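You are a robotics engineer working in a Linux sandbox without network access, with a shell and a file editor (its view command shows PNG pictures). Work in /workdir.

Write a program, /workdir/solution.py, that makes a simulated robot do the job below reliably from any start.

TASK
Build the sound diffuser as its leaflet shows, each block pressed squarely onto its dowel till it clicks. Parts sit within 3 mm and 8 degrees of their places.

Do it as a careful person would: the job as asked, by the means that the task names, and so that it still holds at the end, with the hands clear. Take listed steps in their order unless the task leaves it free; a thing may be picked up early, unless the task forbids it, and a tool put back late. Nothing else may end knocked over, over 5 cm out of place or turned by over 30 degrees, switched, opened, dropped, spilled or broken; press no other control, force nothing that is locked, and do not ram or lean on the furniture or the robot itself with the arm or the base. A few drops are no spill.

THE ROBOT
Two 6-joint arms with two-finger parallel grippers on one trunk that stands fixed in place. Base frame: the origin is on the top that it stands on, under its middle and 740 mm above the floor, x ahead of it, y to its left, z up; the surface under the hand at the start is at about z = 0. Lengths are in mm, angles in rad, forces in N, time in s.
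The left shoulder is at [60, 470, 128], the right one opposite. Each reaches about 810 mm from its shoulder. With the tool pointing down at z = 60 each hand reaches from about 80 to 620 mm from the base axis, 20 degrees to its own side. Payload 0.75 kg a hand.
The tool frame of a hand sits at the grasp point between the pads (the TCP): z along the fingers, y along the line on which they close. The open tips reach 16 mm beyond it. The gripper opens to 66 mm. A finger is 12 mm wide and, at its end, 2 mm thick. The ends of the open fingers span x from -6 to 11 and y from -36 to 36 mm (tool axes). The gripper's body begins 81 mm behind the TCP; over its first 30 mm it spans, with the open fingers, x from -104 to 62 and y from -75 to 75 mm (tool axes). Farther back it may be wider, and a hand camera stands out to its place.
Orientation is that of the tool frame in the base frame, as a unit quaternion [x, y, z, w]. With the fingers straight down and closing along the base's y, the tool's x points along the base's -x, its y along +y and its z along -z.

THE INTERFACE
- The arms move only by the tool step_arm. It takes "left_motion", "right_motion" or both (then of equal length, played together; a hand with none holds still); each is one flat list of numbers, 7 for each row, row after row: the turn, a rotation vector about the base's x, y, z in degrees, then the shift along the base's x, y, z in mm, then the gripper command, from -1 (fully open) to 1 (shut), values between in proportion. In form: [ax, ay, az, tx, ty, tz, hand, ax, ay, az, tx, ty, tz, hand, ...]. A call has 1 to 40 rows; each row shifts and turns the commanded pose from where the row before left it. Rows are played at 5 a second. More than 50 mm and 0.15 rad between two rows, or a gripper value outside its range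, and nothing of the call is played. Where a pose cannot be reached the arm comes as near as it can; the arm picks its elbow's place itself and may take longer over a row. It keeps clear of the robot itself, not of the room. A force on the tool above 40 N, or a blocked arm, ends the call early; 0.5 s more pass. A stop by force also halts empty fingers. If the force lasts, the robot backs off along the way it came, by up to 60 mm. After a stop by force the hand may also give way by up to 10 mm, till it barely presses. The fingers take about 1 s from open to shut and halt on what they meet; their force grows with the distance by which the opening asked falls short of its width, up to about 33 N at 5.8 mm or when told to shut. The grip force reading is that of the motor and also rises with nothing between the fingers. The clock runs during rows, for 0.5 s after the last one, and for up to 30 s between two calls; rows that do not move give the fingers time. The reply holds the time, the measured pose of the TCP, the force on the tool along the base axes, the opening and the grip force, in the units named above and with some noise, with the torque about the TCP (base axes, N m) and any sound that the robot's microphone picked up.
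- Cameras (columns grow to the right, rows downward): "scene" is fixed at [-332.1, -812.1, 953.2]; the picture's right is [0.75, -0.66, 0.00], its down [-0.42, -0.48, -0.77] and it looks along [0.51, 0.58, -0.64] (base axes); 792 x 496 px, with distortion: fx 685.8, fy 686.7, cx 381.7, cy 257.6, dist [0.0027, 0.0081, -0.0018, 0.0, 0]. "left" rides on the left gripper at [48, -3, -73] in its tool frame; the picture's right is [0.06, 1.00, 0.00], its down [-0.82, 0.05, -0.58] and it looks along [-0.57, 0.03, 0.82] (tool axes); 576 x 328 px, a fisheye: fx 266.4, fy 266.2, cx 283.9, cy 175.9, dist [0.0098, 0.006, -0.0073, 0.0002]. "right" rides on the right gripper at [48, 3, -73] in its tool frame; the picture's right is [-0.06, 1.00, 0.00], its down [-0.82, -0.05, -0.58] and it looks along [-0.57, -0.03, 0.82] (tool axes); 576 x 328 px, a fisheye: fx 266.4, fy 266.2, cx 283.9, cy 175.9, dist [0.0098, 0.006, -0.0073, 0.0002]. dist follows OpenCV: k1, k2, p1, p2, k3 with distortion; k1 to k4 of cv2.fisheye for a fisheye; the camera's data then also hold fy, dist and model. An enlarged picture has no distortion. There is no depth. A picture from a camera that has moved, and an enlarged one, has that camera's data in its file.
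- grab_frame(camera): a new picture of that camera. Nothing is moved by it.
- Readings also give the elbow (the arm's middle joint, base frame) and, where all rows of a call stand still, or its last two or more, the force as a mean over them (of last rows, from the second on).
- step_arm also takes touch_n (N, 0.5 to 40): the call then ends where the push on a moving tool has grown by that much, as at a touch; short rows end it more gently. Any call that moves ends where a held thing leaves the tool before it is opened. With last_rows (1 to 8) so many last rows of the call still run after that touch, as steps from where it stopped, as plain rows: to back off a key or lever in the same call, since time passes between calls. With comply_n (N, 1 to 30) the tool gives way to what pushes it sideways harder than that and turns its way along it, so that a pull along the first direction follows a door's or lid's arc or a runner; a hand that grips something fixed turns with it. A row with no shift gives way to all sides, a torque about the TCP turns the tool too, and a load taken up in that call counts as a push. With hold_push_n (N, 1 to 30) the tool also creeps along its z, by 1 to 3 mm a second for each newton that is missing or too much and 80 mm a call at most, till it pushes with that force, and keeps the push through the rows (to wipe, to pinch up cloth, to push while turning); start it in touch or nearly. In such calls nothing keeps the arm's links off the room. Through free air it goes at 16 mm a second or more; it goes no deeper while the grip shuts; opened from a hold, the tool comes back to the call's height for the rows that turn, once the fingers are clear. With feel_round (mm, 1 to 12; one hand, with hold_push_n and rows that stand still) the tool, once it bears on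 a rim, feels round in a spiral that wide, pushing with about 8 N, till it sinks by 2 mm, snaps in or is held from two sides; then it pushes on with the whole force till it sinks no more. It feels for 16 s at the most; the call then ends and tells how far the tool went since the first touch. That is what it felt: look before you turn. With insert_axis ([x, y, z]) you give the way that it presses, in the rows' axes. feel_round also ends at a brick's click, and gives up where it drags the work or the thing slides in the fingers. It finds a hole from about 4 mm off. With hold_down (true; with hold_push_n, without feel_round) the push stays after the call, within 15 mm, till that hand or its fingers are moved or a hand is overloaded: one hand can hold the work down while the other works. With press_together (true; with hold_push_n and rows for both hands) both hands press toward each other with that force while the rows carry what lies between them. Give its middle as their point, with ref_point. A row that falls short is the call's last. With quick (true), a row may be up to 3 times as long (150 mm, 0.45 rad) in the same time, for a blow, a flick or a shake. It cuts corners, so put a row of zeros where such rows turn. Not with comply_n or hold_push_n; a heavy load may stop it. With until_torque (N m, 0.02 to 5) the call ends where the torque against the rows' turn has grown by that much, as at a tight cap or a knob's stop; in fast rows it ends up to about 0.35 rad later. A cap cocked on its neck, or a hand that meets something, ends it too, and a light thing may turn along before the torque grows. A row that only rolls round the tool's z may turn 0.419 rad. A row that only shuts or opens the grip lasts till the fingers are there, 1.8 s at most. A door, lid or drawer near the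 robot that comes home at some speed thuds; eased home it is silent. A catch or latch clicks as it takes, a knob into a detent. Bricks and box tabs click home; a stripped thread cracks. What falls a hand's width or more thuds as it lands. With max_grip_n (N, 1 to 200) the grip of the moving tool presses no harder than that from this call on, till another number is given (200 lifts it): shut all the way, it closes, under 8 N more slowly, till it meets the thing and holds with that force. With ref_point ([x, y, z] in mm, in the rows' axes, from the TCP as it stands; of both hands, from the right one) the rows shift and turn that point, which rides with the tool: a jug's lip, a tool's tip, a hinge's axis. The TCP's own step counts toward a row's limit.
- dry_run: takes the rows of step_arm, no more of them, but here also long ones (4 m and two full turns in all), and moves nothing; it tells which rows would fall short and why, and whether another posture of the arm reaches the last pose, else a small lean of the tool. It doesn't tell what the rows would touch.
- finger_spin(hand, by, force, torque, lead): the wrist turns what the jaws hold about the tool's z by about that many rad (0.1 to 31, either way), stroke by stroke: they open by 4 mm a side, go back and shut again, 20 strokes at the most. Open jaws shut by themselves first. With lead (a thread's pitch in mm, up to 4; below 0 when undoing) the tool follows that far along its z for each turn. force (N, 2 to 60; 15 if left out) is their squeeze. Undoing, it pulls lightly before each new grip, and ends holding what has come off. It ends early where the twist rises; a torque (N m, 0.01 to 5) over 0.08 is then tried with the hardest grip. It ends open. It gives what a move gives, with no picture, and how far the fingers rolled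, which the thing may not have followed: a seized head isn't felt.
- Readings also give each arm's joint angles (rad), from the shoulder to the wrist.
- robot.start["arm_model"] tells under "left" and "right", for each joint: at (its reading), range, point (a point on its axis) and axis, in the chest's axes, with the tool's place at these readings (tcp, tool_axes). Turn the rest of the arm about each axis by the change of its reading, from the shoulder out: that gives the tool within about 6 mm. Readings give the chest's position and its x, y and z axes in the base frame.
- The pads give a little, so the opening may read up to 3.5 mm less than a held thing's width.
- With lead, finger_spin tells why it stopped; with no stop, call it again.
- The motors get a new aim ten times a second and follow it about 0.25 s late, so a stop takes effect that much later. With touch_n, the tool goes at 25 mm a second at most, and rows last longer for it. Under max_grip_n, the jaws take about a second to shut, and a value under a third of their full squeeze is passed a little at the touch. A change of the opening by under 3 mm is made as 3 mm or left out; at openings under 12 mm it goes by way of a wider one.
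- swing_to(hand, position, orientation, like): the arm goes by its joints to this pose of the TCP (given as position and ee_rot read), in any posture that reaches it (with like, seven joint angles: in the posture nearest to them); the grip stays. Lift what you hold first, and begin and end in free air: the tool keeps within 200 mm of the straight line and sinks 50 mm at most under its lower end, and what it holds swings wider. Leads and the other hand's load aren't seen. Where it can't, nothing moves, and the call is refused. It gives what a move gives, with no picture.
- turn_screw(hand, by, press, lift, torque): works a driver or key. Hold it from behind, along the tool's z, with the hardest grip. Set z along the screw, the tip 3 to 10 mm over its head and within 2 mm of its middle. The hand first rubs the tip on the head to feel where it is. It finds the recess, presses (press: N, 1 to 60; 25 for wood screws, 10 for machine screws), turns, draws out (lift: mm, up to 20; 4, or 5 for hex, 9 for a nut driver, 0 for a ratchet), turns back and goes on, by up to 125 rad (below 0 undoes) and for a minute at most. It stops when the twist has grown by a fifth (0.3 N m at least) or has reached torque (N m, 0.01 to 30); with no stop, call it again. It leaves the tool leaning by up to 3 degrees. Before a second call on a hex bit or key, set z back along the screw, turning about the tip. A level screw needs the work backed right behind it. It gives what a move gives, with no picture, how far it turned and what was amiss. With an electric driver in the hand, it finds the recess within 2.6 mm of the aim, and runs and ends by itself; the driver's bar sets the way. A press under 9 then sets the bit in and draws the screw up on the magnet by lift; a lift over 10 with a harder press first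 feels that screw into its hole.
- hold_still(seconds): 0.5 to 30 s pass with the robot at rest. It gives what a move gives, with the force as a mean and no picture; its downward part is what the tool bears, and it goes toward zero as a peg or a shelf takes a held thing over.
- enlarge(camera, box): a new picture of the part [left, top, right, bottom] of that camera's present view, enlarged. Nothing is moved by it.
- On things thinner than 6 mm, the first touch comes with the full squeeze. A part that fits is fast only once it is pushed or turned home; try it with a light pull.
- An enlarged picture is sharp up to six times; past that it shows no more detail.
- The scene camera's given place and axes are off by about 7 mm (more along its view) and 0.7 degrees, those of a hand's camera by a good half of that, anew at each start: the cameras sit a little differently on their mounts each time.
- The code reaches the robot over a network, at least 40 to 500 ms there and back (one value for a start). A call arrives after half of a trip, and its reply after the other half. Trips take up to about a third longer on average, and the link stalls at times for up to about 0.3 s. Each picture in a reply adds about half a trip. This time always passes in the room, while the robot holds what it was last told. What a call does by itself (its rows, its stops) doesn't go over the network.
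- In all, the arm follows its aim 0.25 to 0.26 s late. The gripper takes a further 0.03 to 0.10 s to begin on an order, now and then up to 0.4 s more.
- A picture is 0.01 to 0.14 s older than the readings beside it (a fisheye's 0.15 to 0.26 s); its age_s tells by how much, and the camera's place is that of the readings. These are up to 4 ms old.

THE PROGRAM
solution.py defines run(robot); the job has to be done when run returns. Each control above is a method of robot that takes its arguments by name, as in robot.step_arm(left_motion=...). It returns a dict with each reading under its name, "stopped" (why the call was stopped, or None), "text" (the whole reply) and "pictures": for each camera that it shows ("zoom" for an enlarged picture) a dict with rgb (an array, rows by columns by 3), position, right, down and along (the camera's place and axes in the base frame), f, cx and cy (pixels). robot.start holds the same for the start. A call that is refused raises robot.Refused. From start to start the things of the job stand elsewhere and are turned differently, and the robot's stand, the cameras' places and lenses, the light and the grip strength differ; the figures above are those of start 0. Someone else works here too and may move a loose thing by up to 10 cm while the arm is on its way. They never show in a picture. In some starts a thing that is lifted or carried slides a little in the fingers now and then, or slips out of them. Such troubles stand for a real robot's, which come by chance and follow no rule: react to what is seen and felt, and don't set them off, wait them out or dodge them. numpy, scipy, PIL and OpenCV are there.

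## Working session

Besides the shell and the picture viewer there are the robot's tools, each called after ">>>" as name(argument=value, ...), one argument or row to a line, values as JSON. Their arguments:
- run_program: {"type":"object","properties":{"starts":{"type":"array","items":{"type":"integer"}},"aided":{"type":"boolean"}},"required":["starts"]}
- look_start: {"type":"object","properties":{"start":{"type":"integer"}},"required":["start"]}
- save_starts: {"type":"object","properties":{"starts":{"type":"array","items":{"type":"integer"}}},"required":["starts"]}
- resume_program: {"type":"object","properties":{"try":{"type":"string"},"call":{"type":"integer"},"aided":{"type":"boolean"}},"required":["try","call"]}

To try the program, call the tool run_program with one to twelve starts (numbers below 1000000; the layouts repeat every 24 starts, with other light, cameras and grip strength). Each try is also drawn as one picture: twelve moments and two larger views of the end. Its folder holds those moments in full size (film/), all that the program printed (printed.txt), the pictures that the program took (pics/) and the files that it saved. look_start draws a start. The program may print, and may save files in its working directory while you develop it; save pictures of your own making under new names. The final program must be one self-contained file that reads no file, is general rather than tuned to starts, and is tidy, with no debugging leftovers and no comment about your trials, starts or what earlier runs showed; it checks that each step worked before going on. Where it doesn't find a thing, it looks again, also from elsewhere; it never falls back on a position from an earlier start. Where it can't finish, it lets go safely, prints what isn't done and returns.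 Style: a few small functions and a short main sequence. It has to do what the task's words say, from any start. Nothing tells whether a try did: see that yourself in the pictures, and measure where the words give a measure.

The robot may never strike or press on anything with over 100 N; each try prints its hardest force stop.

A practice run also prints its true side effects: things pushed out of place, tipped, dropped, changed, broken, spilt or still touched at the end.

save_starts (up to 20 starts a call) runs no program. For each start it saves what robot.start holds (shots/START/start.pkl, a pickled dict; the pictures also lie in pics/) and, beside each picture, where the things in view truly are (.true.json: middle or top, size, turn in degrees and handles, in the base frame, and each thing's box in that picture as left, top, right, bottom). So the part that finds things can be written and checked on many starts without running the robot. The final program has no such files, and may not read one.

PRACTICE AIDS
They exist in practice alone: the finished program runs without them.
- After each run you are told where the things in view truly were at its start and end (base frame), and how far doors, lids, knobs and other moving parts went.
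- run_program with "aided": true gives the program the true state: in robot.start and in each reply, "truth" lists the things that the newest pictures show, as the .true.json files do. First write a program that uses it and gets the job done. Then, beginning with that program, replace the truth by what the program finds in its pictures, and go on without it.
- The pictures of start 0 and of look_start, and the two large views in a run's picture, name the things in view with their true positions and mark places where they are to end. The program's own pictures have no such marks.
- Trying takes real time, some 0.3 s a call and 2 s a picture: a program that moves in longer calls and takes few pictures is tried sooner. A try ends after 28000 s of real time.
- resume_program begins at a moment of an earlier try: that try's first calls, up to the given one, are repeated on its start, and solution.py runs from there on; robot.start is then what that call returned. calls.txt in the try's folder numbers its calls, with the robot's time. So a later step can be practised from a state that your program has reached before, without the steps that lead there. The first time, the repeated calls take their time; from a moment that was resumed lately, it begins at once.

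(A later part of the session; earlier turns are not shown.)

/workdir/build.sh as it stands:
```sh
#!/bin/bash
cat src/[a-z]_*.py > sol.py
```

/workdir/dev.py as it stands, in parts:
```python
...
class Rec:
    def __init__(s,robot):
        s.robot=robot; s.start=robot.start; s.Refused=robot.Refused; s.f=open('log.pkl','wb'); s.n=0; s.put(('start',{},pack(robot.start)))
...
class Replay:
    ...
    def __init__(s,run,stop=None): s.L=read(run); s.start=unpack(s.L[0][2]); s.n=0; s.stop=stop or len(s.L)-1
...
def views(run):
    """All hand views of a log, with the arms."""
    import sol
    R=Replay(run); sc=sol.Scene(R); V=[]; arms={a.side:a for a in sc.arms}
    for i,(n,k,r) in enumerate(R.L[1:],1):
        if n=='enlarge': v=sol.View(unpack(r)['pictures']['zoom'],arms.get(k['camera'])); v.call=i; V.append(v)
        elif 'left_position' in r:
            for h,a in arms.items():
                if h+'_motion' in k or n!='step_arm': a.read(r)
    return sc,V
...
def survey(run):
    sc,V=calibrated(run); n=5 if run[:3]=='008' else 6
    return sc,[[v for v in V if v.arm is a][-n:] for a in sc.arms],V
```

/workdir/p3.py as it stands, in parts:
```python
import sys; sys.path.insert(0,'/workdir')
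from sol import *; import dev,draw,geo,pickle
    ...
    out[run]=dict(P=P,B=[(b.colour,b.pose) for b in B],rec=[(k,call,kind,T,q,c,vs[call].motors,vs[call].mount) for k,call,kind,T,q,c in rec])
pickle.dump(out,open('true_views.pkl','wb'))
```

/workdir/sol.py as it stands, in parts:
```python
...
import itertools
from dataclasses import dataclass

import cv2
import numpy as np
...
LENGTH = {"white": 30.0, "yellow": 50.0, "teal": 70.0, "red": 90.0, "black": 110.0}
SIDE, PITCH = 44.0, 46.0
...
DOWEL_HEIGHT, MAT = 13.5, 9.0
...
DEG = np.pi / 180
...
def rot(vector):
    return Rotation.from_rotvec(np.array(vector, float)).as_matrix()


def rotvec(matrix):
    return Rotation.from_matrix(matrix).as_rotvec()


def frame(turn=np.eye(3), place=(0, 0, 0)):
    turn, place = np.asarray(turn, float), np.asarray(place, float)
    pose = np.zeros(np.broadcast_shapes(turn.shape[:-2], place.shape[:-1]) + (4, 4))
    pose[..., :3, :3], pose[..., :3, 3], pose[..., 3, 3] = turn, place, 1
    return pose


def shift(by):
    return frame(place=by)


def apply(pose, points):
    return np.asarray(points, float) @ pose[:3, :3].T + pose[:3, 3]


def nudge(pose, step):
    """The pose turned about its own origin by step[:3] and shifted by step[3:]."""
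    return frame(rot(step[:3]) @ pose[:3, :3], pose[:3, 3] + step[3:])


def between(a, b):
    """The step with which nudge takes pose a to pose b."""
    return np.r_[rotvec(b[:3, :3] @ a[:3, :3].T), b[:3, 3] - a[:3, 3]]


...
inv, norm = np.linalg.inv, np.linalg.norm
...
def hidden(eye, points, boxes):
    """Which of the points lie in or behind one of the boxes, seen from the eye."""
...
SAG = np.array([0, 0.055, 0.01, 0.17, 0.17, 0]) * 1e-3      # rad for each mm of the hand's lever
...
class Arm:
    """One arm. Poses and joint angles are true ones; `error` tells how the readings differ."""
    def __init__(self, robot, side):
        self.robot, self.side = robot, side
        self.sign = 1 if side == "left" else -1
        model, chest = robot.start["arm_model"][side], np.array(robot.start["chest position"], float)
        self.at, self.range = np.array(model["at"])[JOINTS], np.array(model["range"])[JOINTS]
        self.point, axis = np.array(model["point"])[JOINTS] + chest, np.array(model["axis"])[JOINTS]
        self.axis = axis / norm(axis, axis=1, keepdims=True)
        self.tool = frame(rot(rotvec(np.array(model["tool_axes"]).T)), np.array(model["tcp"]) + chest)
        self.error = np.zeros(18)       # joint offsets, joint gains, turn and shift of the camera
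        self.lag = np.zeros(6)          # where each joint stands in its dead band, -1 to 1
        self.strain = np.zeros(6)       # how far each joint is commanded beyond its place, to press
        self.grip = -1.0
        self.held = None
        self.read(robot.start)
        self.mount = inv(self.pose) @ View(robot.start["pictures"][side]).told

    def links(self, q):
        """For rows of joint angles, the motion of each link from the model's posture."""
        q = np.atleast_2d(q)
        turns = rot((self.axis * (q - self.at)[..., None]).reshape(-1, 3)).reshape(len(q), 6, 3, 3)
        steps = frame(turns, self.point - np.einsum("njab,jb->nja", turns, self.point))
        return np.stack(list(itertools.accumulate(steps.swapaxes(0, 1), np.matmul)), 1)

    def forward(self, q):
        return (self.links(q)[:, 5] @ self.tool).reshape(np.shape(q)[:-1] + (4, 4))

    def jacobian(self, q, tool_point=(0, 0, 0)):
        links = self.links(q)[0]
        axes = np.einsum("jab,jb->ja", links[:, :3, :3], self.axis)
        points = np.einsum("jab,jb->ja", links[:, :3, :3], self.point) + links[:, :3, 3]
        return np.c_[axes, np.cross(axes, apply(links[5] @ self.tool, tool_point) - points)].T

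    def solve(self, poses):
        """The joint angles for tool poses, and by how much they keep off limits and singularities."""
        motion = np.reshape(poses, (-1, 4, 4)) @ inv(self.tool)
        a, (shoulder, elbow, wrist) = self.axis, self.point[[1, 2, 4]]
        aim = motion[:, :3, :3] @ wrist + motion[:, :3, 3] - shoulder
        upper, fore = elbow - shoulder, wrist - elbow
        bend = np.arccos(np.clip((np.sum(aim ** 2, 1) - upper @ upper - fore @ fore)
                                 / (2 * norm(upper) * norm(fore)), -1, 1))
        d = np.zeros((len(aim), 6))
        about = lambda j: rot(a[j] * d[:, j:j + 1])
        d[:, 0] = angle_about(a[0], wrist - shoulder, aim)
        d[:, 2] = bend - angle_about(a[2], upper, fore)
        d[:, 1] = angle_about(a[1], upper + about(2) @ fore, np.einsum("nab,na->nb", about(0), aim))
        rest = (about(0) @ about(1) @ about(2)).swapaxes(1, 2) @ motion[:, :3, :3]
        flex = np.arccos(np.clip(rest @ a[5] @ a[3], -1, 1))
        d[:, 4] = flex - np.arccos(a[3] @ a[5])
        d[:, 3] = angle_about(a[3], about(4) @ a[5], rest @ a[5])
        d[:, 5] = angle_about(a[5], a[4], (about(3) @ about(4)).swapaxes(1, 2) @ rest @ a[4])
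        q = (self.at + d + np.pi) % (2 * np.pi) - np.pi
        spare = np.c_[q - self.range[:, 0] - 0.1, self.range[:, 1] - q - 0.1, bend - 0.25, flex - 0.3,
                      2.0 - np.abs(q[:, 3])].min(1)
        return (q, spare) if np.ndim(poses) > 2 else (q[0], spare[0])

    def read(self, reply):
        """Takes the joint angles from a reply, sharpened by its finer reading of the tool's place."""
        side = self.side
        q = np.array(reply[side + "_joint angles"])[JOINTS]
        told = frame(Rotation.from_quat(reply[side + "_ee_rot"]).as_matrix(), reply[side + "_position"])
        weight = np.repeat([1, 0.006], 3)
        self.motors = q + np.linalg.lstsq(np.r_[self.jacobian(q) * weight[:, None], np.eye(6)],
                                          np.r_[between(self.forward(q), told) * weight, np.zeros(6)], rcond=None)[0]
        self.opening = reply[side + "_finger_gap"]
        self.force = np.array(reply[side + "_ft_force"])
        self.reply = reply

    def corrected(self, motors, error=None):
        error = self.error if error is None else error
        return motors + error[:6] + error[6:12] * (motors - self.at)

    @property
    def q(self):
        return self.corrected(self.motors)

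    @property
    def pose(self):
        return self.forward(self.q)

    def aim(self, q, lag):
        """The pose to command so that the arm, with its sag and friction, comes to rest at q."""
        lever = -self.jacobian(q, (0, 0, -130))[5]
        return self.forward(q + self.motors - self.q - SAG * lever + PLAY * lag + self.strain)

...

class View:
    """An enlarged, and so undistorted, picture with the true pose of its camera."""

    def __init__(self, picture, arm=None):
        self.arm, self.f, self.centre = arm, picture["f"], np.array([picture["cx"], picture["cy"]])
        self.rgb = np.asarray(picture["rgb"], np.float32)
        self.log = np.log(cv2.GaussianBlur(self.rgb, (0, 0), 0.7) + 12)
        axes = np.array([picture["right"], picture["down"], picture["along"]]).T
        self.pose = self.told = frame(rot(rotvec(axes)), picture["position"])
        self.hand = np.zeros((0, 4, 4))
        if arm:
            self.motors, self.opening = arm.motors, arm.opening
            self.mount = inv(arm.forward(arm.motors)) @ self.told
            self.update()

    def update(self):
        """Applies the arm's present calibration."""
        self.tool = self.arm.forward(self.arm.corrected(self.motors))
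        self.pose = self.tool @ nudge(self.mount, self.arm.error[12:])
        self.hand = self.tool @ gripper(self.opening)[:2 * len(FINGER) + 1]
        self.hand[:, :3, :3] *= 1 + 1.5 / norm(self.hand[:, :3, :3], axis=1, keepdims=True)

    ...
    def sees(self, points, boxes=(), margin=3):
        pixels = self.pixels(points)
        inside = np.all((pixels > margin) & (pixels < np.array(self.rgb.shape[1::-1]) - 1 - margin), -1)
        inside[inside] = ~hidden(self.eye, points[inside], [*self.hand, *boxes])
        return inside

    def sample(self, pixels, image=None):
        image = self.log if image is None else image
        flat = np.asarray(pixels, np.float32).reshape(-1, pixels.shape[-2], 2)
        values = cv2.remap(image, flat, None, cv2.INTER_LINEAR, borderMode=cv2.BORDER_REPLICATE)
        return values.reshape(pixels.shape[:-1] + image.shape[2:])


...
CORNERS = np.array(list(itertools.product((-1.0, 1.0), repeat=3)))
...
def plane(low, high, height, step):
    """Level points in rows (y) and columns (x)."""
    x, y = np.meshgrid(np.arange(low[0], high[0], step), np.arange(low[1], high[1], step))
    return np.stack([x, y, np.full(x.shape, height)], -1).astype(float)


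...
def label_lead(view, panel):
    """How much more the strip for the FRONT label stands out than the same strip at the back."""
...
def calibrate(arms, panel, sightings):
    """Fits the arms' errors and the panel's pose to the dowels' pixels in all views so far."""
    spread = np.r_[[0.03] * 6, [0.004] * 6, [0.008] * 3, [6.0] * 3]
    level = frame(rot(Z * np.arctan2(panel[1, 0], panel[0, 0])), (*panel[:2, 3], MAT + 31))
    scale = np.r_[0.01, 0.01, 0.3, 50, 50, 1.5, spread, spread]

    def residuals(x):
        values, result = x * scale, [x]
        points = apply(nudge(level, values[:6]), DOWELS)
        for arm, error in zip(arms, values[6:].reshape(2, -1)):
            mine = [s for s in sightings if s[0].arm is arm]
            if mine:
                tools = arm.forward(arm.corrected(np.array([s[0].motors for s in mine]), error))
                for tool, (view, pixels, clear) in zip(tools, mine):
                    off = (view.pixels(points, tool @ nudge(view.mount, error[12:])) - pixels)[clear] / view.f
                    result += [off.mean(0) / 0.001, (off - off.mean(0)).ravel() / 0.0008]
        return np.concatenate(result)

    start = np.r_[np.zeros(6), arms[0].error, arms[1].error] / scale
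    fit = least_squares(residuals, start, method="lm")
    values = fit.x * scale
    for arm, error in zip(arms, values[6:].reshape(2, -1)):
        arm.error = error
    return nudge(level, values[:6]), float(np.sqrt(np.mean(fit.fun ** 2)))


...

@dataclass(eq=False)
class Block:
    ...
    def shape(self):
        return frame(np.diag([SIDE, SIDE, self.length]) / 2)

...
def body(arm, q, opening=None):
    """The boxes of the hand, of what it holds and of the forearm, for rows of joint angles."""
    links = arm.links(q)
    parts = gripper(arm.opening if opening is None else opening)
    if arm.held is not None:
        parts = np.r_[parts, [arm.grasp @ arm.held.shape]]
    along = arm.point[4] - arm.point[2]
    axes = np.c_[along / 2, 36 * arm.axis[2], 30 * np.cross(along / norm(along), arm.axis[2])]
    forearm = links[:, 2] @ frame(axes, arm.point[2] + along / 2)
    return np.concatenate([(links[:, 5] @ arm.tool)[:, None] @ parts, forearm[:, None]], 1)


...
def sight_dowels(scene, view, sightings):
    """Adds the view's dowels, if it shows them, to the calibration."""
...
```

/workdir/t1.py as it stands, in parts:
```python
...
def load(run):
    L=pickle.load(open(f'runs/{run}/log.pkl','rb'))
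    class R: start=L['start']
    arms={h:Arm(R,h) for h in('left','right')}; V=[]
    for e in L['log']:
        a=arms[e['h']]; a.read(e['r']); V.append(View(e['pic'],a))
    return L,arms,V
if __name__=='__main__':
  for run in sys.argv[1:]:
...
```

```bash
cd /workdir && cat > p4.py <<'E'
import sys; sys.path.insert(0,'/workdir')
from sol import *; import dev,pickle
np.set_printoptions(suppress=True,linewidth=250,precision=1)
D=pickle.load(open('true_views.pkl','rb'))
G=dict(off=[.04]*6,gain=[.02]*6,cam=[.01]*3+[6]*3,baseT=[6]*3,baseR=[.01]*2,link=[2]*3,flex=[.05e-3]*4,pan=[.005,1,1],tool=[3]*2,ecc=[.02]*6)
def model(arm,m,mount,p):
    g=lambda n:p.get(n,np.zeros(len(G[n])))
    q=m+g('off')+g('gain')*(m-arm.at)+g('ecc')*(1-np.cos(m-arm.at))
    if 'flex' in p:
        if not hasattr(arm,'lev') or arm.lev[0] is not m: arm.lev=(m,np.array([-arm.jacobian(x,(0,0,-130))[5] for x in m]))
        q=q+np.r_[0,g('flex'),0]*arm.lev[1]
    L=arm.links(q); T=L[:,5]@arm.tool
    up=arm.point[2]-arm.point[1]; fo=arm.point[4]-arm.point[2]
    T[:,:3,3]+=g('link')[0]*(L[:,1,:3,:3]@(up/norm(up)))+g('link')[1]*(L[:,2,:3,:3]@(fo/norm(fo)))
    B=shift(arm.point[0])@frame(rot([*g('baseR'),0]),g('baseT'))@shift(-arm.point[0])
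    return B@T@nudge(mount,g('cam'))
def fit(run,k,names):
    arm=Arm(dev.Replay(run),('right','left')[k]); R=[r for r in D[run]['rec'] if r[0]==k]; P=D[run]['P']
    m=np.array([r[6] for r in R]); mount=R[0][7]; sp=np.concatenate([G[n] for n in names]); cuts=np.cumsum([len(G[n]) for n in names])[:-1]
    dw=np.array([r[2]=='dowel' for r in R]); T=np.array([r[3] for r in R]); C=np.array([r[5] for r in R])
    def raw(x):
        p=dict(zip(names,np.split(x*sp,cuts))); M=model(arm,m,mount,p)
        N=nudge(P,np.r_[0,0,p['pan'][0],p['pan'][1:],0])@inv(P); TT=np.where(dw[:,None,None],N@T,T)
        E=M@inv(TT); d=np.einsum('nab,nb->na',E[:,:3,:3],C)+E[:,:3,3]-C
        ray=C-TT[:,:3,3]; ray/=norm(ray,axis=1,keepdims=True); dep=(d*ray).sum(1)
        return d-dep[:,None]*ray,dep,rotvec(E[:,:3,:3])/DEG
    def res(x):
        a,b,c=raw(x); return np.r_[x,(a/np.where(dw,.3,.6)[:,None]).ravel(),b/np.where(dw,.6,1.5),(c/np.where(dw,.12,.3)[:,None]).ravel()]
    f=least_squares(res,np.zeros(len(sp)),loss='soft_l1',f_scale=2); a,b,c=raw(f.x)
    return f.cost,[np.sqrt(np.mean(norm(a[s],axis=1)**2)) for s in (dw,~dw)],dict(zip(names,np.split(f.x*sp,cuts)))
if __name__=='__main__':
  for extra in sys.argv[1:]:
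    names=['off','cam','pan']+[n for n in extra.split(',') if n]; C=[];A=[];Ps=[]
    for run in dev.SURVEYS:
        for k in (0,1):
            c,a,p=fit(run,k,names); C.append(c);A.append(a);Ps.append(p)
    print(extra,'cost',np.mean(C).round(1),'lateral rms',np.mean(A,0).round(2).tolist(),np.array(C).round())
    for n in names:
        V=np.array([p[n] for p in Ps]); u={'off':1e3,'gain':1e3,'baseR':1e3,'flex':1e6,'ecc':1e3,'cam':np.repeat([1e3,1],3),'pan':np.array([1e3,1,1])}.get(n,1)
        print('   ',n,'mean',V.mean(0)*u,'sd',V.std(0)*u)
E
time python3 p4.py , gain baseT,baseR flex link gain,baseT,baseR gain,flex flex,baseT,baseR 2>&1 | sed 's/  */ /g'
```

```text
, cost 118.4 lateral rms [0.89, 2.57] [133. 145. 146. 149. 89. 100. 87. 321. 50. 89. 103. 84. 29. 168. 155. 115. 118. 52.]
 off mean [-2.5 3.8 -5.6 3.3 10.2 -9. ] sd [19.3 7.2 7.7 51.4 28.5 35. ]
 cam mean [-1.3 0.1 -0. 0.8 -1. 0.7] sd [4.1 2.9 1.8 4. 2.5 4.5]
 pan mean [-1.2 -0.5 0.4] sd [6.3 3.1 0.9]
gain cost 83.4 lateral rms [0.67, 1.6] [ 83. 99. 83. 99. 51. 82. 84. 208. 40. 82. 80. 83. 26. 115. 73. 91. 77. 46.]
 off mean [-2. 5.8 -6.5 3.5 8.9 -8.7] sd [18.7 12. 8.6 51.3 23.7 34.7]
 cam mean [-1.3 0.4 -0. 0.9 -0.9 0.3] sd [4. 2.9 1.8 4. 2.4 4.9]
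 pan mean [-0.2 0.2 0.6] sd [9. 1.1 1.6]
 gain mean [-2.4 -2. -1.4 -1.1 -1.6 0.1] sd [8.3 7.1 4.9 2.2 4.3 0.3]
baseT,baseR cost 42.3 lateral rms [0.58, 1.07] [ 26. 58. 47. 37. 23. 32. 36. 127. 22. 64. 20. 43. 18. 52. 34. 62. 27. 35.]
 off mean [-1.2 -3.1 -3.2 3.6 10.3 -8.1] sd [16.8 5.1 5. 50.7 29. 32.7]
 cam mean [-1.1 1.1 -0.1 0.7 -0.9 0.8] sd [3.6 3.1 1.7 4. 2.3 4.6]
 pan mean [ 0.3 -0.1 0.1] sd [4.2 0.4 0.5]
 baseT mean [ 1.3 -0.8 0.7] sd [5.4 2.1 0.7]
 baseR mean [3.3 3.2] sd [6.2 6. ]
flex cost 98.6 lateral rms [0.73, 2.02] [105. 113. 115. 142. 60. 87. 84. 275. 42. 84. 82. 79. 25. 114. 115. 102. 102. 48.]
 off mean [ -2.7 3.7 -16.5 3.4 10.9 -8.9] sd [19.3 9.3 34.4 51.5 29. 34.9]
 cam mean [-1.4 0.3 -0. 0.8 -1. 0.9] sd [4.3 2.7 1.8 4. 2.5 4.4]
 pan mean [-1.1 -0.4 0.4] sd [6.3 2.8 0.8]
 flex mean [ 0.2 32.8 8.9 -4.7] sd [ 6.5 86. 47.8 34.2]
link cost 86.8 lateral rms [0.71, 1.81] [ 78. 96. 107. 96. 59. 86. 86. 211. 42. 87. 85. 81. 28. 122. 76. 87. 83. 52.]
 off mean [-2.9 2.1 -3.9 3.5 10.7 -8.7] sd [19. 4.2 4.9 51.3 29.5 34.7]
 cam mean [-1.2 0.2 -0. 0.9 -0.9 1.4] sd [3.8 2.9 1.8 4.1 2.4 5.6]
 pan mean [-0.7 0.2 -0.2] sd [6.5 0.9 3.2]
 link mean [0.4 1.1 0. ] sd [3. 3.4 0. ]
gain,baseT,baseR cost 38.5 lateral rms [0.53, 0.98] [ 22. 51. 40. 33. 21. 29. 35. 118. 22. 62. 20. 34. 16. 48. 32. 59. 22. 29.]
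 off mean [-1.1 -2.4 -4.6 3.4 10.4 -8.2] sd [16.4 6.7 5.6 50.7 28.9 32.8]
 cam mean [-1. 1.2 -0. 0.7 -0.9 1. ] sd [3.5 3. 1.8 3.9 2.4 4.7]
 pan mean [ 0.6 -0.1 0.2] sd [4.1 0.4 0.7]
 gain mean [ 0.2 0.1 0.4 0.2 -0.2 0.1] sd [2.4 2.3 2.5 3. 1.9 0.3]
 baseT mean [ 1. -0.8 0.9] sd [6. 2.1 1. ]
 baseR mean [3.9 3.5] sd [7.3 6.3]
gain,flex cost 79.7 lateral rms [0.64, 1.51] [ 80. 99. 82. 94. 49. 77. 83. 204. 38. 79. 77. 74. 24. 101. 71. 87. 71. 45.]
 off mean [-1.9 -0.4 -8.1 3.6 9.4 -8.7] sd [18.9 13.5 21.7 51.4 23.7 34.5]
 cam mean [-1.3 0.5 -0. 0.8 -0.9 0.4] sd [4. 2.8 1.8 4. 2.4 4.9]
 pan mean [-0.3 0.1 0.7] sd [9.1 1.1 1.6]
 gain mean [-2.2 -5.6 -1. -1.3 -1.1 0.1] sd [ 8.7 10. 4.8 2.1 3.5 0.3]
 flex mean [17.3 4.4 -1.4 7.9] sd [31.5 54.9 40.2 31.1]
flex,baseT,baseR cost 39.8 lateral rms [0.55, 1.02] [ 24. 54. 46. 32. 21. 31. 35. 122. 21. 63. 20. 37. 18. 49. 33. 58. 23. 31.]
 off mean [-1.4 -2.4 -6.1 3.5 10.4 -8.2] sd [16.6 5.9 9.4 50.7 28.6 32.8]
 cam mean [-1. 1.1 -0. 0.7 -0.9 0.9] sd [3.5 3. 1.8 3.9 2.3 4.6]
 pan mean [ 0.3 -0.1 0.1] sd [4.2 0.4 0.5]
 flex mean [-0.3 7.3 0.6 2. ] sd [ 5.7 24.9 46.1 17. ]
 baseT mean [ 1.1 -0.8 0.8] sd [5.6 2.1 0.7]
 baseR mean [3.3 3.2] sd [6.9 6.1]
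real	0m17.503s
user	0m17.155s
sys	0m0.544s
```

```bash
cd /workdir && cat > p5.py <<'E'
from p4 import *
for run in dev.SURVEYS:
    for k in (0,1):
        c,a,p=fit(run,k,['off','cam','pan','baseT','baseR']); print(run,k,round(c),np.round(a,1),'T',p['baseT'],'R',p['baseR']*1e3,'off',p['off']*1e3,'pan',p['pan']*(1e3,1,1))
E
python3 p5.py | sed 's/  */ /g'; python3 p4.py baseT,baseR,link baseT,baseR,ecc | sed 's/  */ /g'
```

```text
013_start3 0 26 [0.5 0.6] T [6.1 0.3 0.7] R [-6.1 -4.2] off [ 8.7 3.5 -0.9 -26.6 30.2 3. ] pan [-0.7 0.3 0.3]
013_start3 1 58 [0.5 1.1] T [-8.1 0.9 0.9] R [9.6 6. ] off [ 10.6 -2.7 -9.4 -18.3 -38.7 -14.6] pan [-2.8 -1. -0.7]
013_start4 0 47 [0.4 0.9] T [ 8. -1.4 -0.1] R [-2.7 0.4] off [ -8.4 -2.5 5.5 29.8 32.8 -75.4] pan [-1.9 0. 0.8]
013_start4 1 37 [0.8 0.7] T [7.5 1.9 0.3] R [4.5 8.3] off [-9.5 -7.4 -3.8 31.4 48.1 26.1] pan [-1.5 -0.1 0.1]
013_start10 0 23 [0.2 0.6] T [5.2 0.4 0.3] R [-6.6 -2. ] off [ 4.2 2.4 -6.7 -13.2 35. -42.9] pan [-1.2 -0.2 0.4]
013_start10 1 32 [0.5 1.4] T [ 0.6 -4.3 -0.1] R [10.9 -0.5] off [ 31.2 0.5 -7.3 -99.5 11.3 -9.9] pan [ 0.2 -0.1 0.3]
013_start15 0 36 [0.4 1.1] T [ 1.4 -2.8 0.3] R [4.2 8.5] off [-29.1 -4.4 -8.7 84.3 22.7 24.4] pan [ 5. -0.2 1. ]
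013_start15 1 127 [3.7 0.8] T [10.8 -3.8 -0.6] R [10.6 8.6] off [ 10.2 -6.1 -7.8 -46.8 67. 43.2] pan [ 8.9 -0.5 0. ]
013_start17 0 22 [0.3 0.6] T [ 2.4 0. -0.3] R [-2.9 7.6] off [ 2.7 -7.9 -1.3 -5.5 14.3 -2.2] pan [-0.3 -0.4 0.1]
013_start17 1 64 [0.3 2.4] T [0.7 3.2 0.5] R [ 4.8 10.6] off [ -7.6 -11.8 -4.6 33.6 3.5 -35.6] pan [-1.6 0.1 0.5]
013_start18 0 20 [0.3 0.6] T [-2.2 -1.8 0.7] R [ 0.1 13.3] off [-22.1 -11.8 -6.2 63. 2.5 -24.1] pan [6.5 0.4 0.6]
013_start18 1 43 [0.3 1.3] T [-1.4 1.1 2.3] R [ 9.3 -4.4] off [ 6.1 -0.2 2.4 -9.9 -15.6 2.3] pan [ 7.7 -0.8 0.4]
013_start21 0 18 [0.2 0.7] T [ 1. -3.2 1.3] R [ 0.9 -3. ] off [-14.9 3.8 -3. 52.7 3.7 4.1] pan [-5.8 0.5 -0.4]
013_start21 1 52 [0.6 1. ] T [ 3. -3.8 1.8] R [16.5 0.7] off [ 34. -2.3 -1.5 -104.6 10.9 -67.3] pan [-6.4 0.4 -0.8]
013_start23 0 34 [0.4 1. ] T [-8.6 -0.7 1.1] R [-0.1 0.7] off [-27.3 2.7 -7.5 66.8 -31.4 -22.7] pan [-1.2 0.1 -0.2]
013_start23 1 62 [0.5 2. ] T [5.7 1. 1.1] R [0.4 3.5] off [ -8.4 -3.9 1.6 27.1 28.9 -18.7] pan [-1.9 -0.1 -0.3]
008_start1 0 27 [0.4 0.7] T [-6.9 0.1 0.8] R [-0.8 -7. ] off [ 1.1 2.4 8.6 -4.8 -49.2 33.8] pan [-0.9 0.2 -0. ]
008_start1 1 35 [0.2 1.5] T [-1.5 -0.5 0.6] R [ 6.2 10.4] off [ -3. -10.2 -6.9 4.5 10.2 31.3] pan [ 3.3 0. -0.1]
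baseT,baseR,link cost 41.5 lateral rms [0.58, 1.02] [ 26. 57. 46. 37. 22. 31. 34. 127. 22. 63. 20. 41. 16. 49. 34. 61. 27. 33.]
 off mean [-1.2 -3.2 -3.1 3.6 10.6 -8.1] sd [16.7 5.1 4.9 50.7 29. 32.7]
 cam mean [-1.1 1.1 -0.1 0.8 -0.9 0.9] sd [3.6 3.1 1.7 4. 2.3 4.8]
 pan mean [ 0.3 -0.1 0.1] sd [4.1 0.4 0.5]
 baseT mean [ 1.2 -0.7 0.7] sd [5.5 2.3 0.7]
 baseR mean [3.3 3.1] sd [6. 6.]
 link mean [-0. 0.3 0. ] sd [0.6 0.6 0. ]
baseT,baseR,ecc cost 38.2 lateral rms [0.51, 0.94] [ 22. 56. 43. 33. 20. 28. 34. 123. 21. 61. 18. 34. 14. 45. 30. 53. 24. 27.]
 off mean [-1.1 -2.1 -4.6 3.4 10.5 -8.4] sd [16.7 5.9 5.1 50.8 28.8 32.7]
 cam mean [-1.1 1.1 -0. 0.7 -0.9 0.8] sd [3.5 3. 1.8 4. 2.3 4.3]
 pan mean [ 0.7 -0.2 0.2] sd [3.9 0.4 0.5]
 baseT mean [ 0.9 -0.8 0.8] sd [5.4 2. 0.8]
 baseR mean [3.4 3.5] sd [6.2 6. ]
 ecc mean [-2.9 -2.2 1.1 1.5 -0.5 -0.1] sd [3.7 4. 3.2 4.2 2.3 0.8]
```

```bash
cd /workdir
python3 - <<'E'
s=open('src/b_arm.py').read()
s=s.replace("# joint offsets, joint gains, turn and shift of the camera","# joint offsets, then steps of the arm's foot and of its camera")
s=s.replace('''        self.mount = inv(self.pose) @''','''        self.mount = inv(self.nominal(self.motors)) @''')
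s=s.replace('''    def forward(self, q):
        return (self.links(q)[:, 5] @ self.tool).reshape(np.shape(q)[:-1] + (4, 4))
''','''    def nominal(self, q):
        return (self.links(q)[:, 5] @ self.tool).reshape(np.shape(q)[:-1] + (4, 4))

    @property
    def foot(self):
        return nudge(shift(self.point[0]), self.error[6:12]) @ shift(-self.point[0])

    def forward(self, q):
        return self.foot @ self.nominal(q)
''')
s=s.replace("motion = np.reshape(poses, (-1, 4, 4)) @ inv(self.tool)","motion = inv(self.foot) @ np.reshape(poses, (-1, 4, 4)) @ inv(self.tool)")
s=s.replace("between(self.forward(q), told)","between(self.nominal(q), told)")
a=s.index("    def corrected("); b=s.index("    @property\n    def q(")
s=s[:a]+s[b:]
s=s.replace("return self.corrected(self.motors)","return self.motors + self.error[:6]")
s=s.replace("return self.forward(q + self.motors - self.q - SAG","return self.nominal(q - self.error[:6] - SAG")
open('src/b_arm.py','w').write(s)
s=open('src/c_view.py').read()
s=s.replace("self.mount = inv(arm.forward(arm.motors)) @ self.told","self.mount = inv(arm.nominal(arm.motors)) @ self.told")
s=s.replace("self.arm.forward(self.arm.corrected(self.motors))","self.arm.forward(self.motors + self.arm.error[:6])")
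open('src/c_view.py','w').write(s)
s=open('src/d_panel.py').read()
s=s.replace("spread = np.r_[[0.03] * 6, [0.004] * 6, [0.008] * 3, [6.0] * 3]","spread = np.r_[0.02, 0.01, 0.01, 0.05, 0.03, 0.035, 0.007, 0.007, 1e-4, 5, 3, 1, [0.004] * 3, [4.0] * 3]")
s=s.replace('''            if mine:
                tools = arm.forward(arm.corrected(np.array([s[0].motors for s in mine]), error))
''','''            if mine:
                arm.error = error
                tools = arm.forward(np.array([s[0].motors for s in mine]) + error[:6])
''')
open('src/d_panel.py','w').write(s)
s=open('src/f_world.py').read()
s=s.replace("    links = arm.links(q)\n    parts","    links = arm.foot @ arm.links(q)\n    parts")
open('src/f_world.py','w').write(s)
E
./build.sh; cat > p6.py <<'E'
import sys; sys.path.insert(0,'/workdir')
from sol import *; import dev,pickle
np.set_printoptions(suppress=True,linewidth=250,precision=1)
D=pickle.load(open('true_views.pkl','rb'))
for run in dev.SURVEYS:
    sc,V=dev.views(run); S=[]; found=[]
    for v in V:
        v.update(); found.append(sight_dowels(sc,v,S))
    for v in V: v.update()
    if sum(label_lead(v,sc.panel) for v,_,_ in S)<0: sc.panel=sc.panel@frame(rot(Z*np.pi))
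    pickle.dump((sc.panel,[a.error for a in sc.arms]),open(f'runs/{run}/cal.pkl','wb'))
    vs={v.call:v for v in V}; print(run,''.join('.x'[f] for f in found),'panel',between(D[run]['P'],sc.panel)*[57,57,57,1,1,1])
    for k in (0,1):
        R=[r for r in D[run]['rec'] if r[0]==k and r[2]=='block']; c=np.array([380,330*(2*k-1),40.])
        d=np.array([apply(vs[r[1]].pose@inv(r[3]),c)-c for r in R]); print('    mean',d.mean(0),'sd',d.std(0))
E
time python3 p6.py | sed 's/  */ /g'
```

```text
013_start3 xxx.xxxxxx....xxxxxxx.x...... panel [ 0.1 -0.1 -0.8 0. -3.8 -0.2]
 mean [-3.3 -4.4 -0.6] sd [0.6 0.4 0.6]
 mean [ 5.8 -4. -2.5] sd [1.4 0.8 2.4]
013_start4 .xxxxxxxxx......xxxxxxxxx....x panel [-0.1 -0.3 -0.2 -7.3 -0.5 1.8]
 mean [-8.2 -1.5 1.1] sd [0.8 0.7 1.2]
 mean [-7.3 -0.9 0.9] sd [0.4 0.4 0.6]
013_start10 x.xxxxx.x......xxxxxxxxx....x panel [ 0. 0.1 -0.1 -3.7 1.9 -0. ]
 mean [-3.5 1.5 -0.8] sd [0.3 0.7 0.8]
 mean [-2.8 1.3 -0.2] sd [0.7 0.6 0.8]
013_start15 xxxxxxxxxx....x.xxxxxxx...... panel [-0.3 -0.2 1.3 -6.7 5.9 0. ]
 mean [-3.3 4.1 1.3] sd [0.6 0.4 0.9]
 mean [-8.1 4.8 2.4] sd [2.9 1.3 2.1]
013_start17 xxxxxxxxxx....xxx.xxxxx...... panel [-0. -0.2 -0.2 -1.5 -1.8 1. ]
 mean [-2.1 -1.8 0.5] sd [0.5 0.5 0.6]
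 mean [-0.1 -3.5 -0.2] sd [1.3 3.1 3.3]
013_start18 xxxxxxxxxx.....xxxxxxxx...... panel [-0. -0.1 0.6 1.8 2.5 0.1]
 mean [3.1 2.6 0.4] sd [0.7 0.4 0.8]
 mean [ 1.4 2.1 -3.1] sd [0.8 1.1 2.9]
013_start21 xxxxxxxxxx.....xxxxx.xxx..... panel [-0.1 -0. 0.1 -2.3 5.2 -0.7]
 mean [ 0.5 5.5 -1. ] sd [0.5 0.5 0.5]
 mean [-5.5 6. -0.4] sd [0.8 0.4 0.9]
013_start23 xxxxxxxxxx.....xxxxxxxxx..... panel [ 0. -0.2 0.7 1.4 4.2 -0.6]
 mean [ 6.5 4.2 -0.2] sd [0.2 0.8 1.1]
 mean [-2.9 4.9 -1.1] sd [1. 0.8 1. ]
008_start1 xxxxxxx.xxxx..xxxxxxxx..... panel [ 0. -0.1 0.3 4.5 1.4 -0.4]
 mean [5.3 1.7 0.2] sd [0.4 0.9 1.2]
 mean [ 3. 1.5 -0.8] sd [1.5 0.7 2.1]
real	0m57.348s
user	0m57.484s
sys	0m0.394s
```

```bash
cd /workdir && cat >> src/e_blocks.py <<'E'


def likeness(view, colour):
    """For each pixel, how well it goes with a colour, from 0 to 1."""
    if colour not in view.maps:
        red, green, blue = np.moveaxis(view.log, -1, 0)
        (a, b), (width_a, width_b), (low, high) = TINTS[colour]
        tint = np.exp(-0.5 * (((red - green - a) / width_a) ** 2 + ((green - blue - b) / width_b) ** 2) ** 2)
        light = (red + green + blue) / 3
        view.maps[colour] = tint * np.clip(np.minimum(light - low, high - light) / 0.3 + 0.5, 0, 1)
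    return view.maps[colour]


def level_maps(views, points, colours):
    """What the views agree on in a level plane: the run of edges, and each colour's likeness."""
    total, count = 0, 0.5
    for view in views:
        pixels = view.pixels(points)
        free = view.sample(pixels, view.free) * np.all((pixels > 2) & (pixels < np.array(view.free.shape[::-1]) - 3), -1)
        image = view.sample(pixels)
        image = 1.6 * image - 0.6 * image.mean(-1, keepdims=True)
        gx, gy = (cv2.Sobel(image, -1, *order) / 4 for order in ((1, 0), (0, 1)))
        size = np.sqrt(np.mean(gx * gx + gy * gy, -1)) + 1e-6
        layers = [np.mean(gx * gx - gy * gy, -1) / size / (size + 0.12), np.mean(2 * gx * gy, -1) / size / (size + 0.12)]
        layers += [view.sample(pixels, likeness(view, colour)) for colour in colours]
        total, count = total + np.array(layers) * free, count + free
    return (total / count).astype(np.float32)


def rectangles(points, maps, size, count):
    """The best (score, place, yaw) of a rectangle with edges round it and its colour within."""
    step = points[0, 1, 0] - points[0, 0, 0]
    reach = step * (int(np.hypot(*size) / 2 / step) + 2)
    around = plane((-reach, -reach), (reach + 1, reach + 1), 0, step)
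    best, best_yaw = np.zeros(points.shape[:2]), np.zeros(points.shape[:2])
    for yaw in np.arange(0, np.pi / (1 + (size[0] == size[1])) - 0.01, min(9 / max(size), 0.14)):
        u, v = np.moveaxis(np.abs(around @ rot(Z * yaw))[..., :2] - np.array(size) / 2, -1, 0)
        sides = np.exp(-(u / step) ** 2 / 2) * (v < -3) - np.exp(-(v / step) ** 2 / 2) * (u < -3)
        within = (u < -3) & (v < -3)
        edges = cv2.filter2D(np.float32(np.cos(2 * yaw)) * maps[0] + np.float32(np.sin(2 * yaw)) * maps[1], -1,
                             sides / np.abs(sides).sum())
        score = edges * cv2.filter2D(maps[2], -1, within / within.sum()) ** 2
        best_yaw[score > best] = yaw
        best = np.maximum(best, score)
    peaks = np.argwhere((best == maximum_filter(best, 7)) & (best > 0.02))
    return sorted(((best[i, j], points[i, j], best_yaw[i, j]) for i, j in peaks), key=lambda p: -p[0])[:count]


def colour_share(block, views, others):
    points = apply(block.solid, np.concatenate([CORNERS * 0.8, CORNERS * 0.4, np.eye(3) * 0.8, np.eye(3) * -0.8]))
    values = np.concatenate([v.sample(v.pixels(points), likeness(v, block.colour))[v.sees(points, others)] for v in views])
    return values.sum() / (len(values) + 2)


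def block_guesses(views, colours, low, high):
    """Blocks that may stand or lie in the area, with a score for each."""
    guesses = []
    for height in sorted({SIDE, *(LENGTH[colour] for colour in colours)}):
        points = plane(low, high, MAT + height - 1, 2.0)
        these = [colour for colour in colours if height in (SIDE, LENGTH[colour])]
        maps = level_maps(views, points, these)
        for i, colour in enumerate(these):
            size = (LENGTH[colour] if height == SIDE else SIDE, SIDE)
            for score, place, yaw in rectangles(points, maps[[0, 1, 2 + i]], size, 5):
                turn = rot(Z * yaw) @ rot(Y * np.pi / 2 * (height == SIDE))
                guesses.append((score, Block(colour, frame(turn, (*place[:2], MAT + height / 2)))))
    return sorted(guesses, key=lambda guess: -guess[0])
E
python3 - <<'E'
s=open('/workdir/src/e_blocks.py').read()
s=s.replace('''@dataclass(eq=False)''','''# In logarithms of the pixel values: (red - green, green - blue), their widths, and the range of lightness.
TINTS = {"white": ((0.08, 0.12), (0.22, 0.25), (4.8, 9)), "yellow": ((0.3, 1.05), (0.3, 0.55), (0, 9)),
         "teal": ((-0.68, 0.05), (0.38, 0.25), (0, 9)), "red": ((0.95, 0.05), (0.42, 0.22), (0, 9)),
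         "black": ((0.08, 0.05), (0.22, 0.2), (0, 4.55)), "wood": ((0.38, 0.3), (0.25, 0.22), (0, 9))}


@dataclass(eq=False)''')
open('/workdir/src/e_blocks.py','w').write(s)
s=open('/workdir/src/c_view.py').read()
s=s.replace('''        self.hand = np.zeros((0, 4, 4))
        if arm:
            self.motors, self.opening = arm.motors, arm.opening
            self.mount = inv(arm.nominal(arm.motors)) @ self.told
            self.update()
''','''        self.motors, self.opening, self.maps = arm.motors, arm.opening, {}
        self.mount = inv(arm.nominal(arm.motors)) @ self.told
        self.update()
''').replace("def __init__(self, picture, arm=None):","def __init__(self, picture, arm):")
s=s.replace("self.pose = self.told = frame(rot(rotvec(axes)), picture[\"position\"])\n","")
s=s.replace('''        axes = np.array([picture["right"], picture["down"], picture["along"]]).T
        ''','').replace("@ self.told","@ camera_pose(picture)")
s=s.replace('''class View:''','''def camera_pose(picture):
    return frame(rot(rotvec(np.array([picture["right"], picture["down"], picture["along"]]).T)), picture["position"])


class View:''')
s=s.replace('''    @property
    def eye(self):''','''    @cached_property
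    def free(self):
        """1 for the pixels that the hand does not cover."""
        rays = plane((0, 0), self.rgb.shape[1::-1], self.f, 4.0) - (*self.centre - 1.5, 0)
        covered = hidden(self.eye, apply(self.pose, rays.reshape(-1, 3) * 5), self.hand).reshape(rays.shape[:2])
        return cv2.resize(cv2.erode(np.float32(~covered), np.ones((3, 3))), self.rgb.shape[1::-1])

    @property
    def eye(self):''')
open('/workdir/src/c_view.py','w').write(s)
s=open('/workdir/src/b_arm.py').read()
s=s.replace('View(robot.start["pictures"][side]).told','camera_pose(robot.start["pictures"][side])')
open('/workdir/src/b_arm.py','w').write(s)
s=open('/workdir/src/a_geo.py').read()
s=s.replace("from dataclasses import dataclass\n","from dataclasses import dataclass\nfrom functools import cached_property\n")
open('/workdir/src/a_geo.py','w').write(s)
s=open('/workdir/dev.py').read()
s=s.replace("if n=='enlarge': v=","if n=='enlarge' and k['camera']=='scene': pass\n        elif n=='enlarge': v=")
open('/workdir/dev.py','w').write(s)
E
./build.sh; sed -n 1,30p src/c_view.py; cat > p7.py <<'E'
import sys,time; sys.path.insert(0,'/workdir')
from sol import *; import dev,pickle,draw
np.set_printoptions(suppress=True,linewidth=250,precision=2)
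D=pickle.load(open('true_views.pkl','rb'))
for run in dev.SURVEYS:
    sc,O,V=dev.survey(run); TB=[Block(c,p) for c,p in D[run]['B']]; t=time.time(); good=[];bad=[]
    for k in (0,1):
        G=block_guesses(O[k],list(LENGTH),(100,(-600,-40)[k]),(580,(40,600)[k]))
        for s,b in G:
            m=[u for u in TB if u.colour==b.colour and norm(u.place-b.place)<16 and abs(u.pose[:3,2]@b.pose[:3,2])>.9]
            if m: good.append((b.colour[0],round(float(s),2),TB.index(m[0])))
            elif not any(u.colour==b.colour and norm(u.place-b.place)<45 for u in TB): bad.append((b.colour[0],round(float(s),2)))
            else: bad.append((b.colour[0].upper(),round(float(s),2)))
    best={}
    for c,s,i in good: best[i]=max(best.get(i,(0,'')),(s,c))
    print(run,round(time.time()-t,1),len(best),' '.join('%s%.2f'%(c,s) for s,c in sorted(best.values())),'| bad',' '.join('%s%.2f'%x for x in sorted(bad,key=lambda x:-x[1])[:7]),flush=True)
E
python3 p7.py
```

```text
# ---------------------------------------------------------------- pictures

def camera_pose(picture):
    return frame(rot(rotvec(np.array([picture["right"], picture["down"], picture["along"]]).T)), picture["position"])


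class View:
    """An enlarged, and so undistorted, picture with the true pose of its camera."""

    def __init__(self, picture, arm):
        self.arm, self.f, self.centre = arm, picture["f"], np.array([picture["cx"], picture["cy"]])
        self.rgb = np.asarray(picture["rgb"], np.float32)
        self.log = np.log(cv2.GaussianBlur(self.rgb, (0, 0), 0.7) + 12)
        self.motors, self.opening, self.maps = arm.motors, arm.opening, {}
        self.mount = inv(arm.nominal(arm.motors)) @ camera_pose(picture)
        self.update()

    def update(self):
        """Applies the arm's present calibration."""
        self.tool = self.arm.forward(self.motors + self.arm.error[:6])
        self.pose = self.tool @ nudge(self.mount, self.arm.error[12:])
        self.hand = self.tool @ gripper(self.opening)[:2 * len(FINGER) + 1]
        self.hand[:, :3, :3] *= 1 + 1.5 / norm(self.hand[:, :3, :3], axis=1, keepdims=True)

    @cached_property
    def free(self):
        """1 for the pixels that the hand does not cover."""
        rays = plane((0, 0), self.rgb.shape[1::-1], self.f, 4.0) - (*self.centre - 1.5, 0)
        covered = hidden(self.eye, apply(self.pose, rays.reshape(-1, 3) * 5), self.hand).reshape(rays.shape[:2])
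013_start3 5.5 13 b0.28 b0.29 t0.41 b0.43 w0.43 w0.45 t0.46 r0.49 t0.49 r0.50 y0.50 y0.52 y0.53 | bad R0.47 Y0.43 Y0.43 Y0.41 W0.19 W0.17 r0.13
013_start4 5.0 14 b0.32 b0.33 y0.33 y0.35 b0.38 w0.41 t0.47 r0.49 r0.50 t0.50 t0.51 r0.52 w0.52 y0.55 | bad Y0.45 Y0.38 Y0.33 W0.18 W0.18 W0.18 W0.17
013_start10 4.9 14 w0.17 b0.30 b0.37 w0.40 b0.42 w0.42 r0.44 t0.44 t0.47 t0.47 r0.50 y0.51 y0.52 y0.57 | bad R0.49 Y0.45 Y0.44 Y0.42 W0.21 b0.18 W0.18
013_start15 4.9 14 b0.25 r0.31 w0.35 w0.36 t0.38 r0.39 b0.42 t0.42 y0.42 w0.43 y0.47 t0.48 y0.48 r0.50 | bad Y0.38 Y0.38 Y0.34 W0.20 W0.19 W0.18 B0.18
013_start17 5.2 13 b0.36 w0.36 b0.37 b0.40 r0.43 t0.45 w0.47 r0.48 t0.49 y0.49 w0.50 y0.51 y0.51 | bad R0.47 T0.41 Y0.41 Y0.40 Y0.39 W0.18 W0.18
013_start18 5.3 13 w0.32 b0.34 b0.39 w0.43 r0.46 t0.46 y0.47 t0.48 t0.49 y0.50 y0.51 r0.52 w0.52 | bad R0.45 Y0.42 Y0.41 B0.40 Y0.38 W0.17 W0.17
013_start21 5.3 14 b0.38 y0.39 b0.41 t0.47 t0.49 r0.50 t0.50 r0.51 w0.52 r0.53 y0.53 y0.54 w0.55 w0.56 | bad Y0.44 Y0.43 B0.41 Y0.34 W0.22 W0.19 W0.18
013_start23 5.1 13 w0.22 b0.38 b0.38 b0.38 w0.40 r0.41 t0.44 r0.49 t0.49 y0.49 w0.52 y0.53 y0.55 | bad Y0.43 T0.43 R0.42 Y0.41 Y0.40 W0.17 W0.17
008_start1 4.9 15 r0.20 t0.25 w0.25 b0.35 b0.35 b0.39 r0.39 y0.42 y0.43 t0.46 t0.46 w0.46 w0.48 r0.49 y0.51 | bad Y0.43 Y0.35 Y0.35 W0.18 W0.17 W0.16 B0.15
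```

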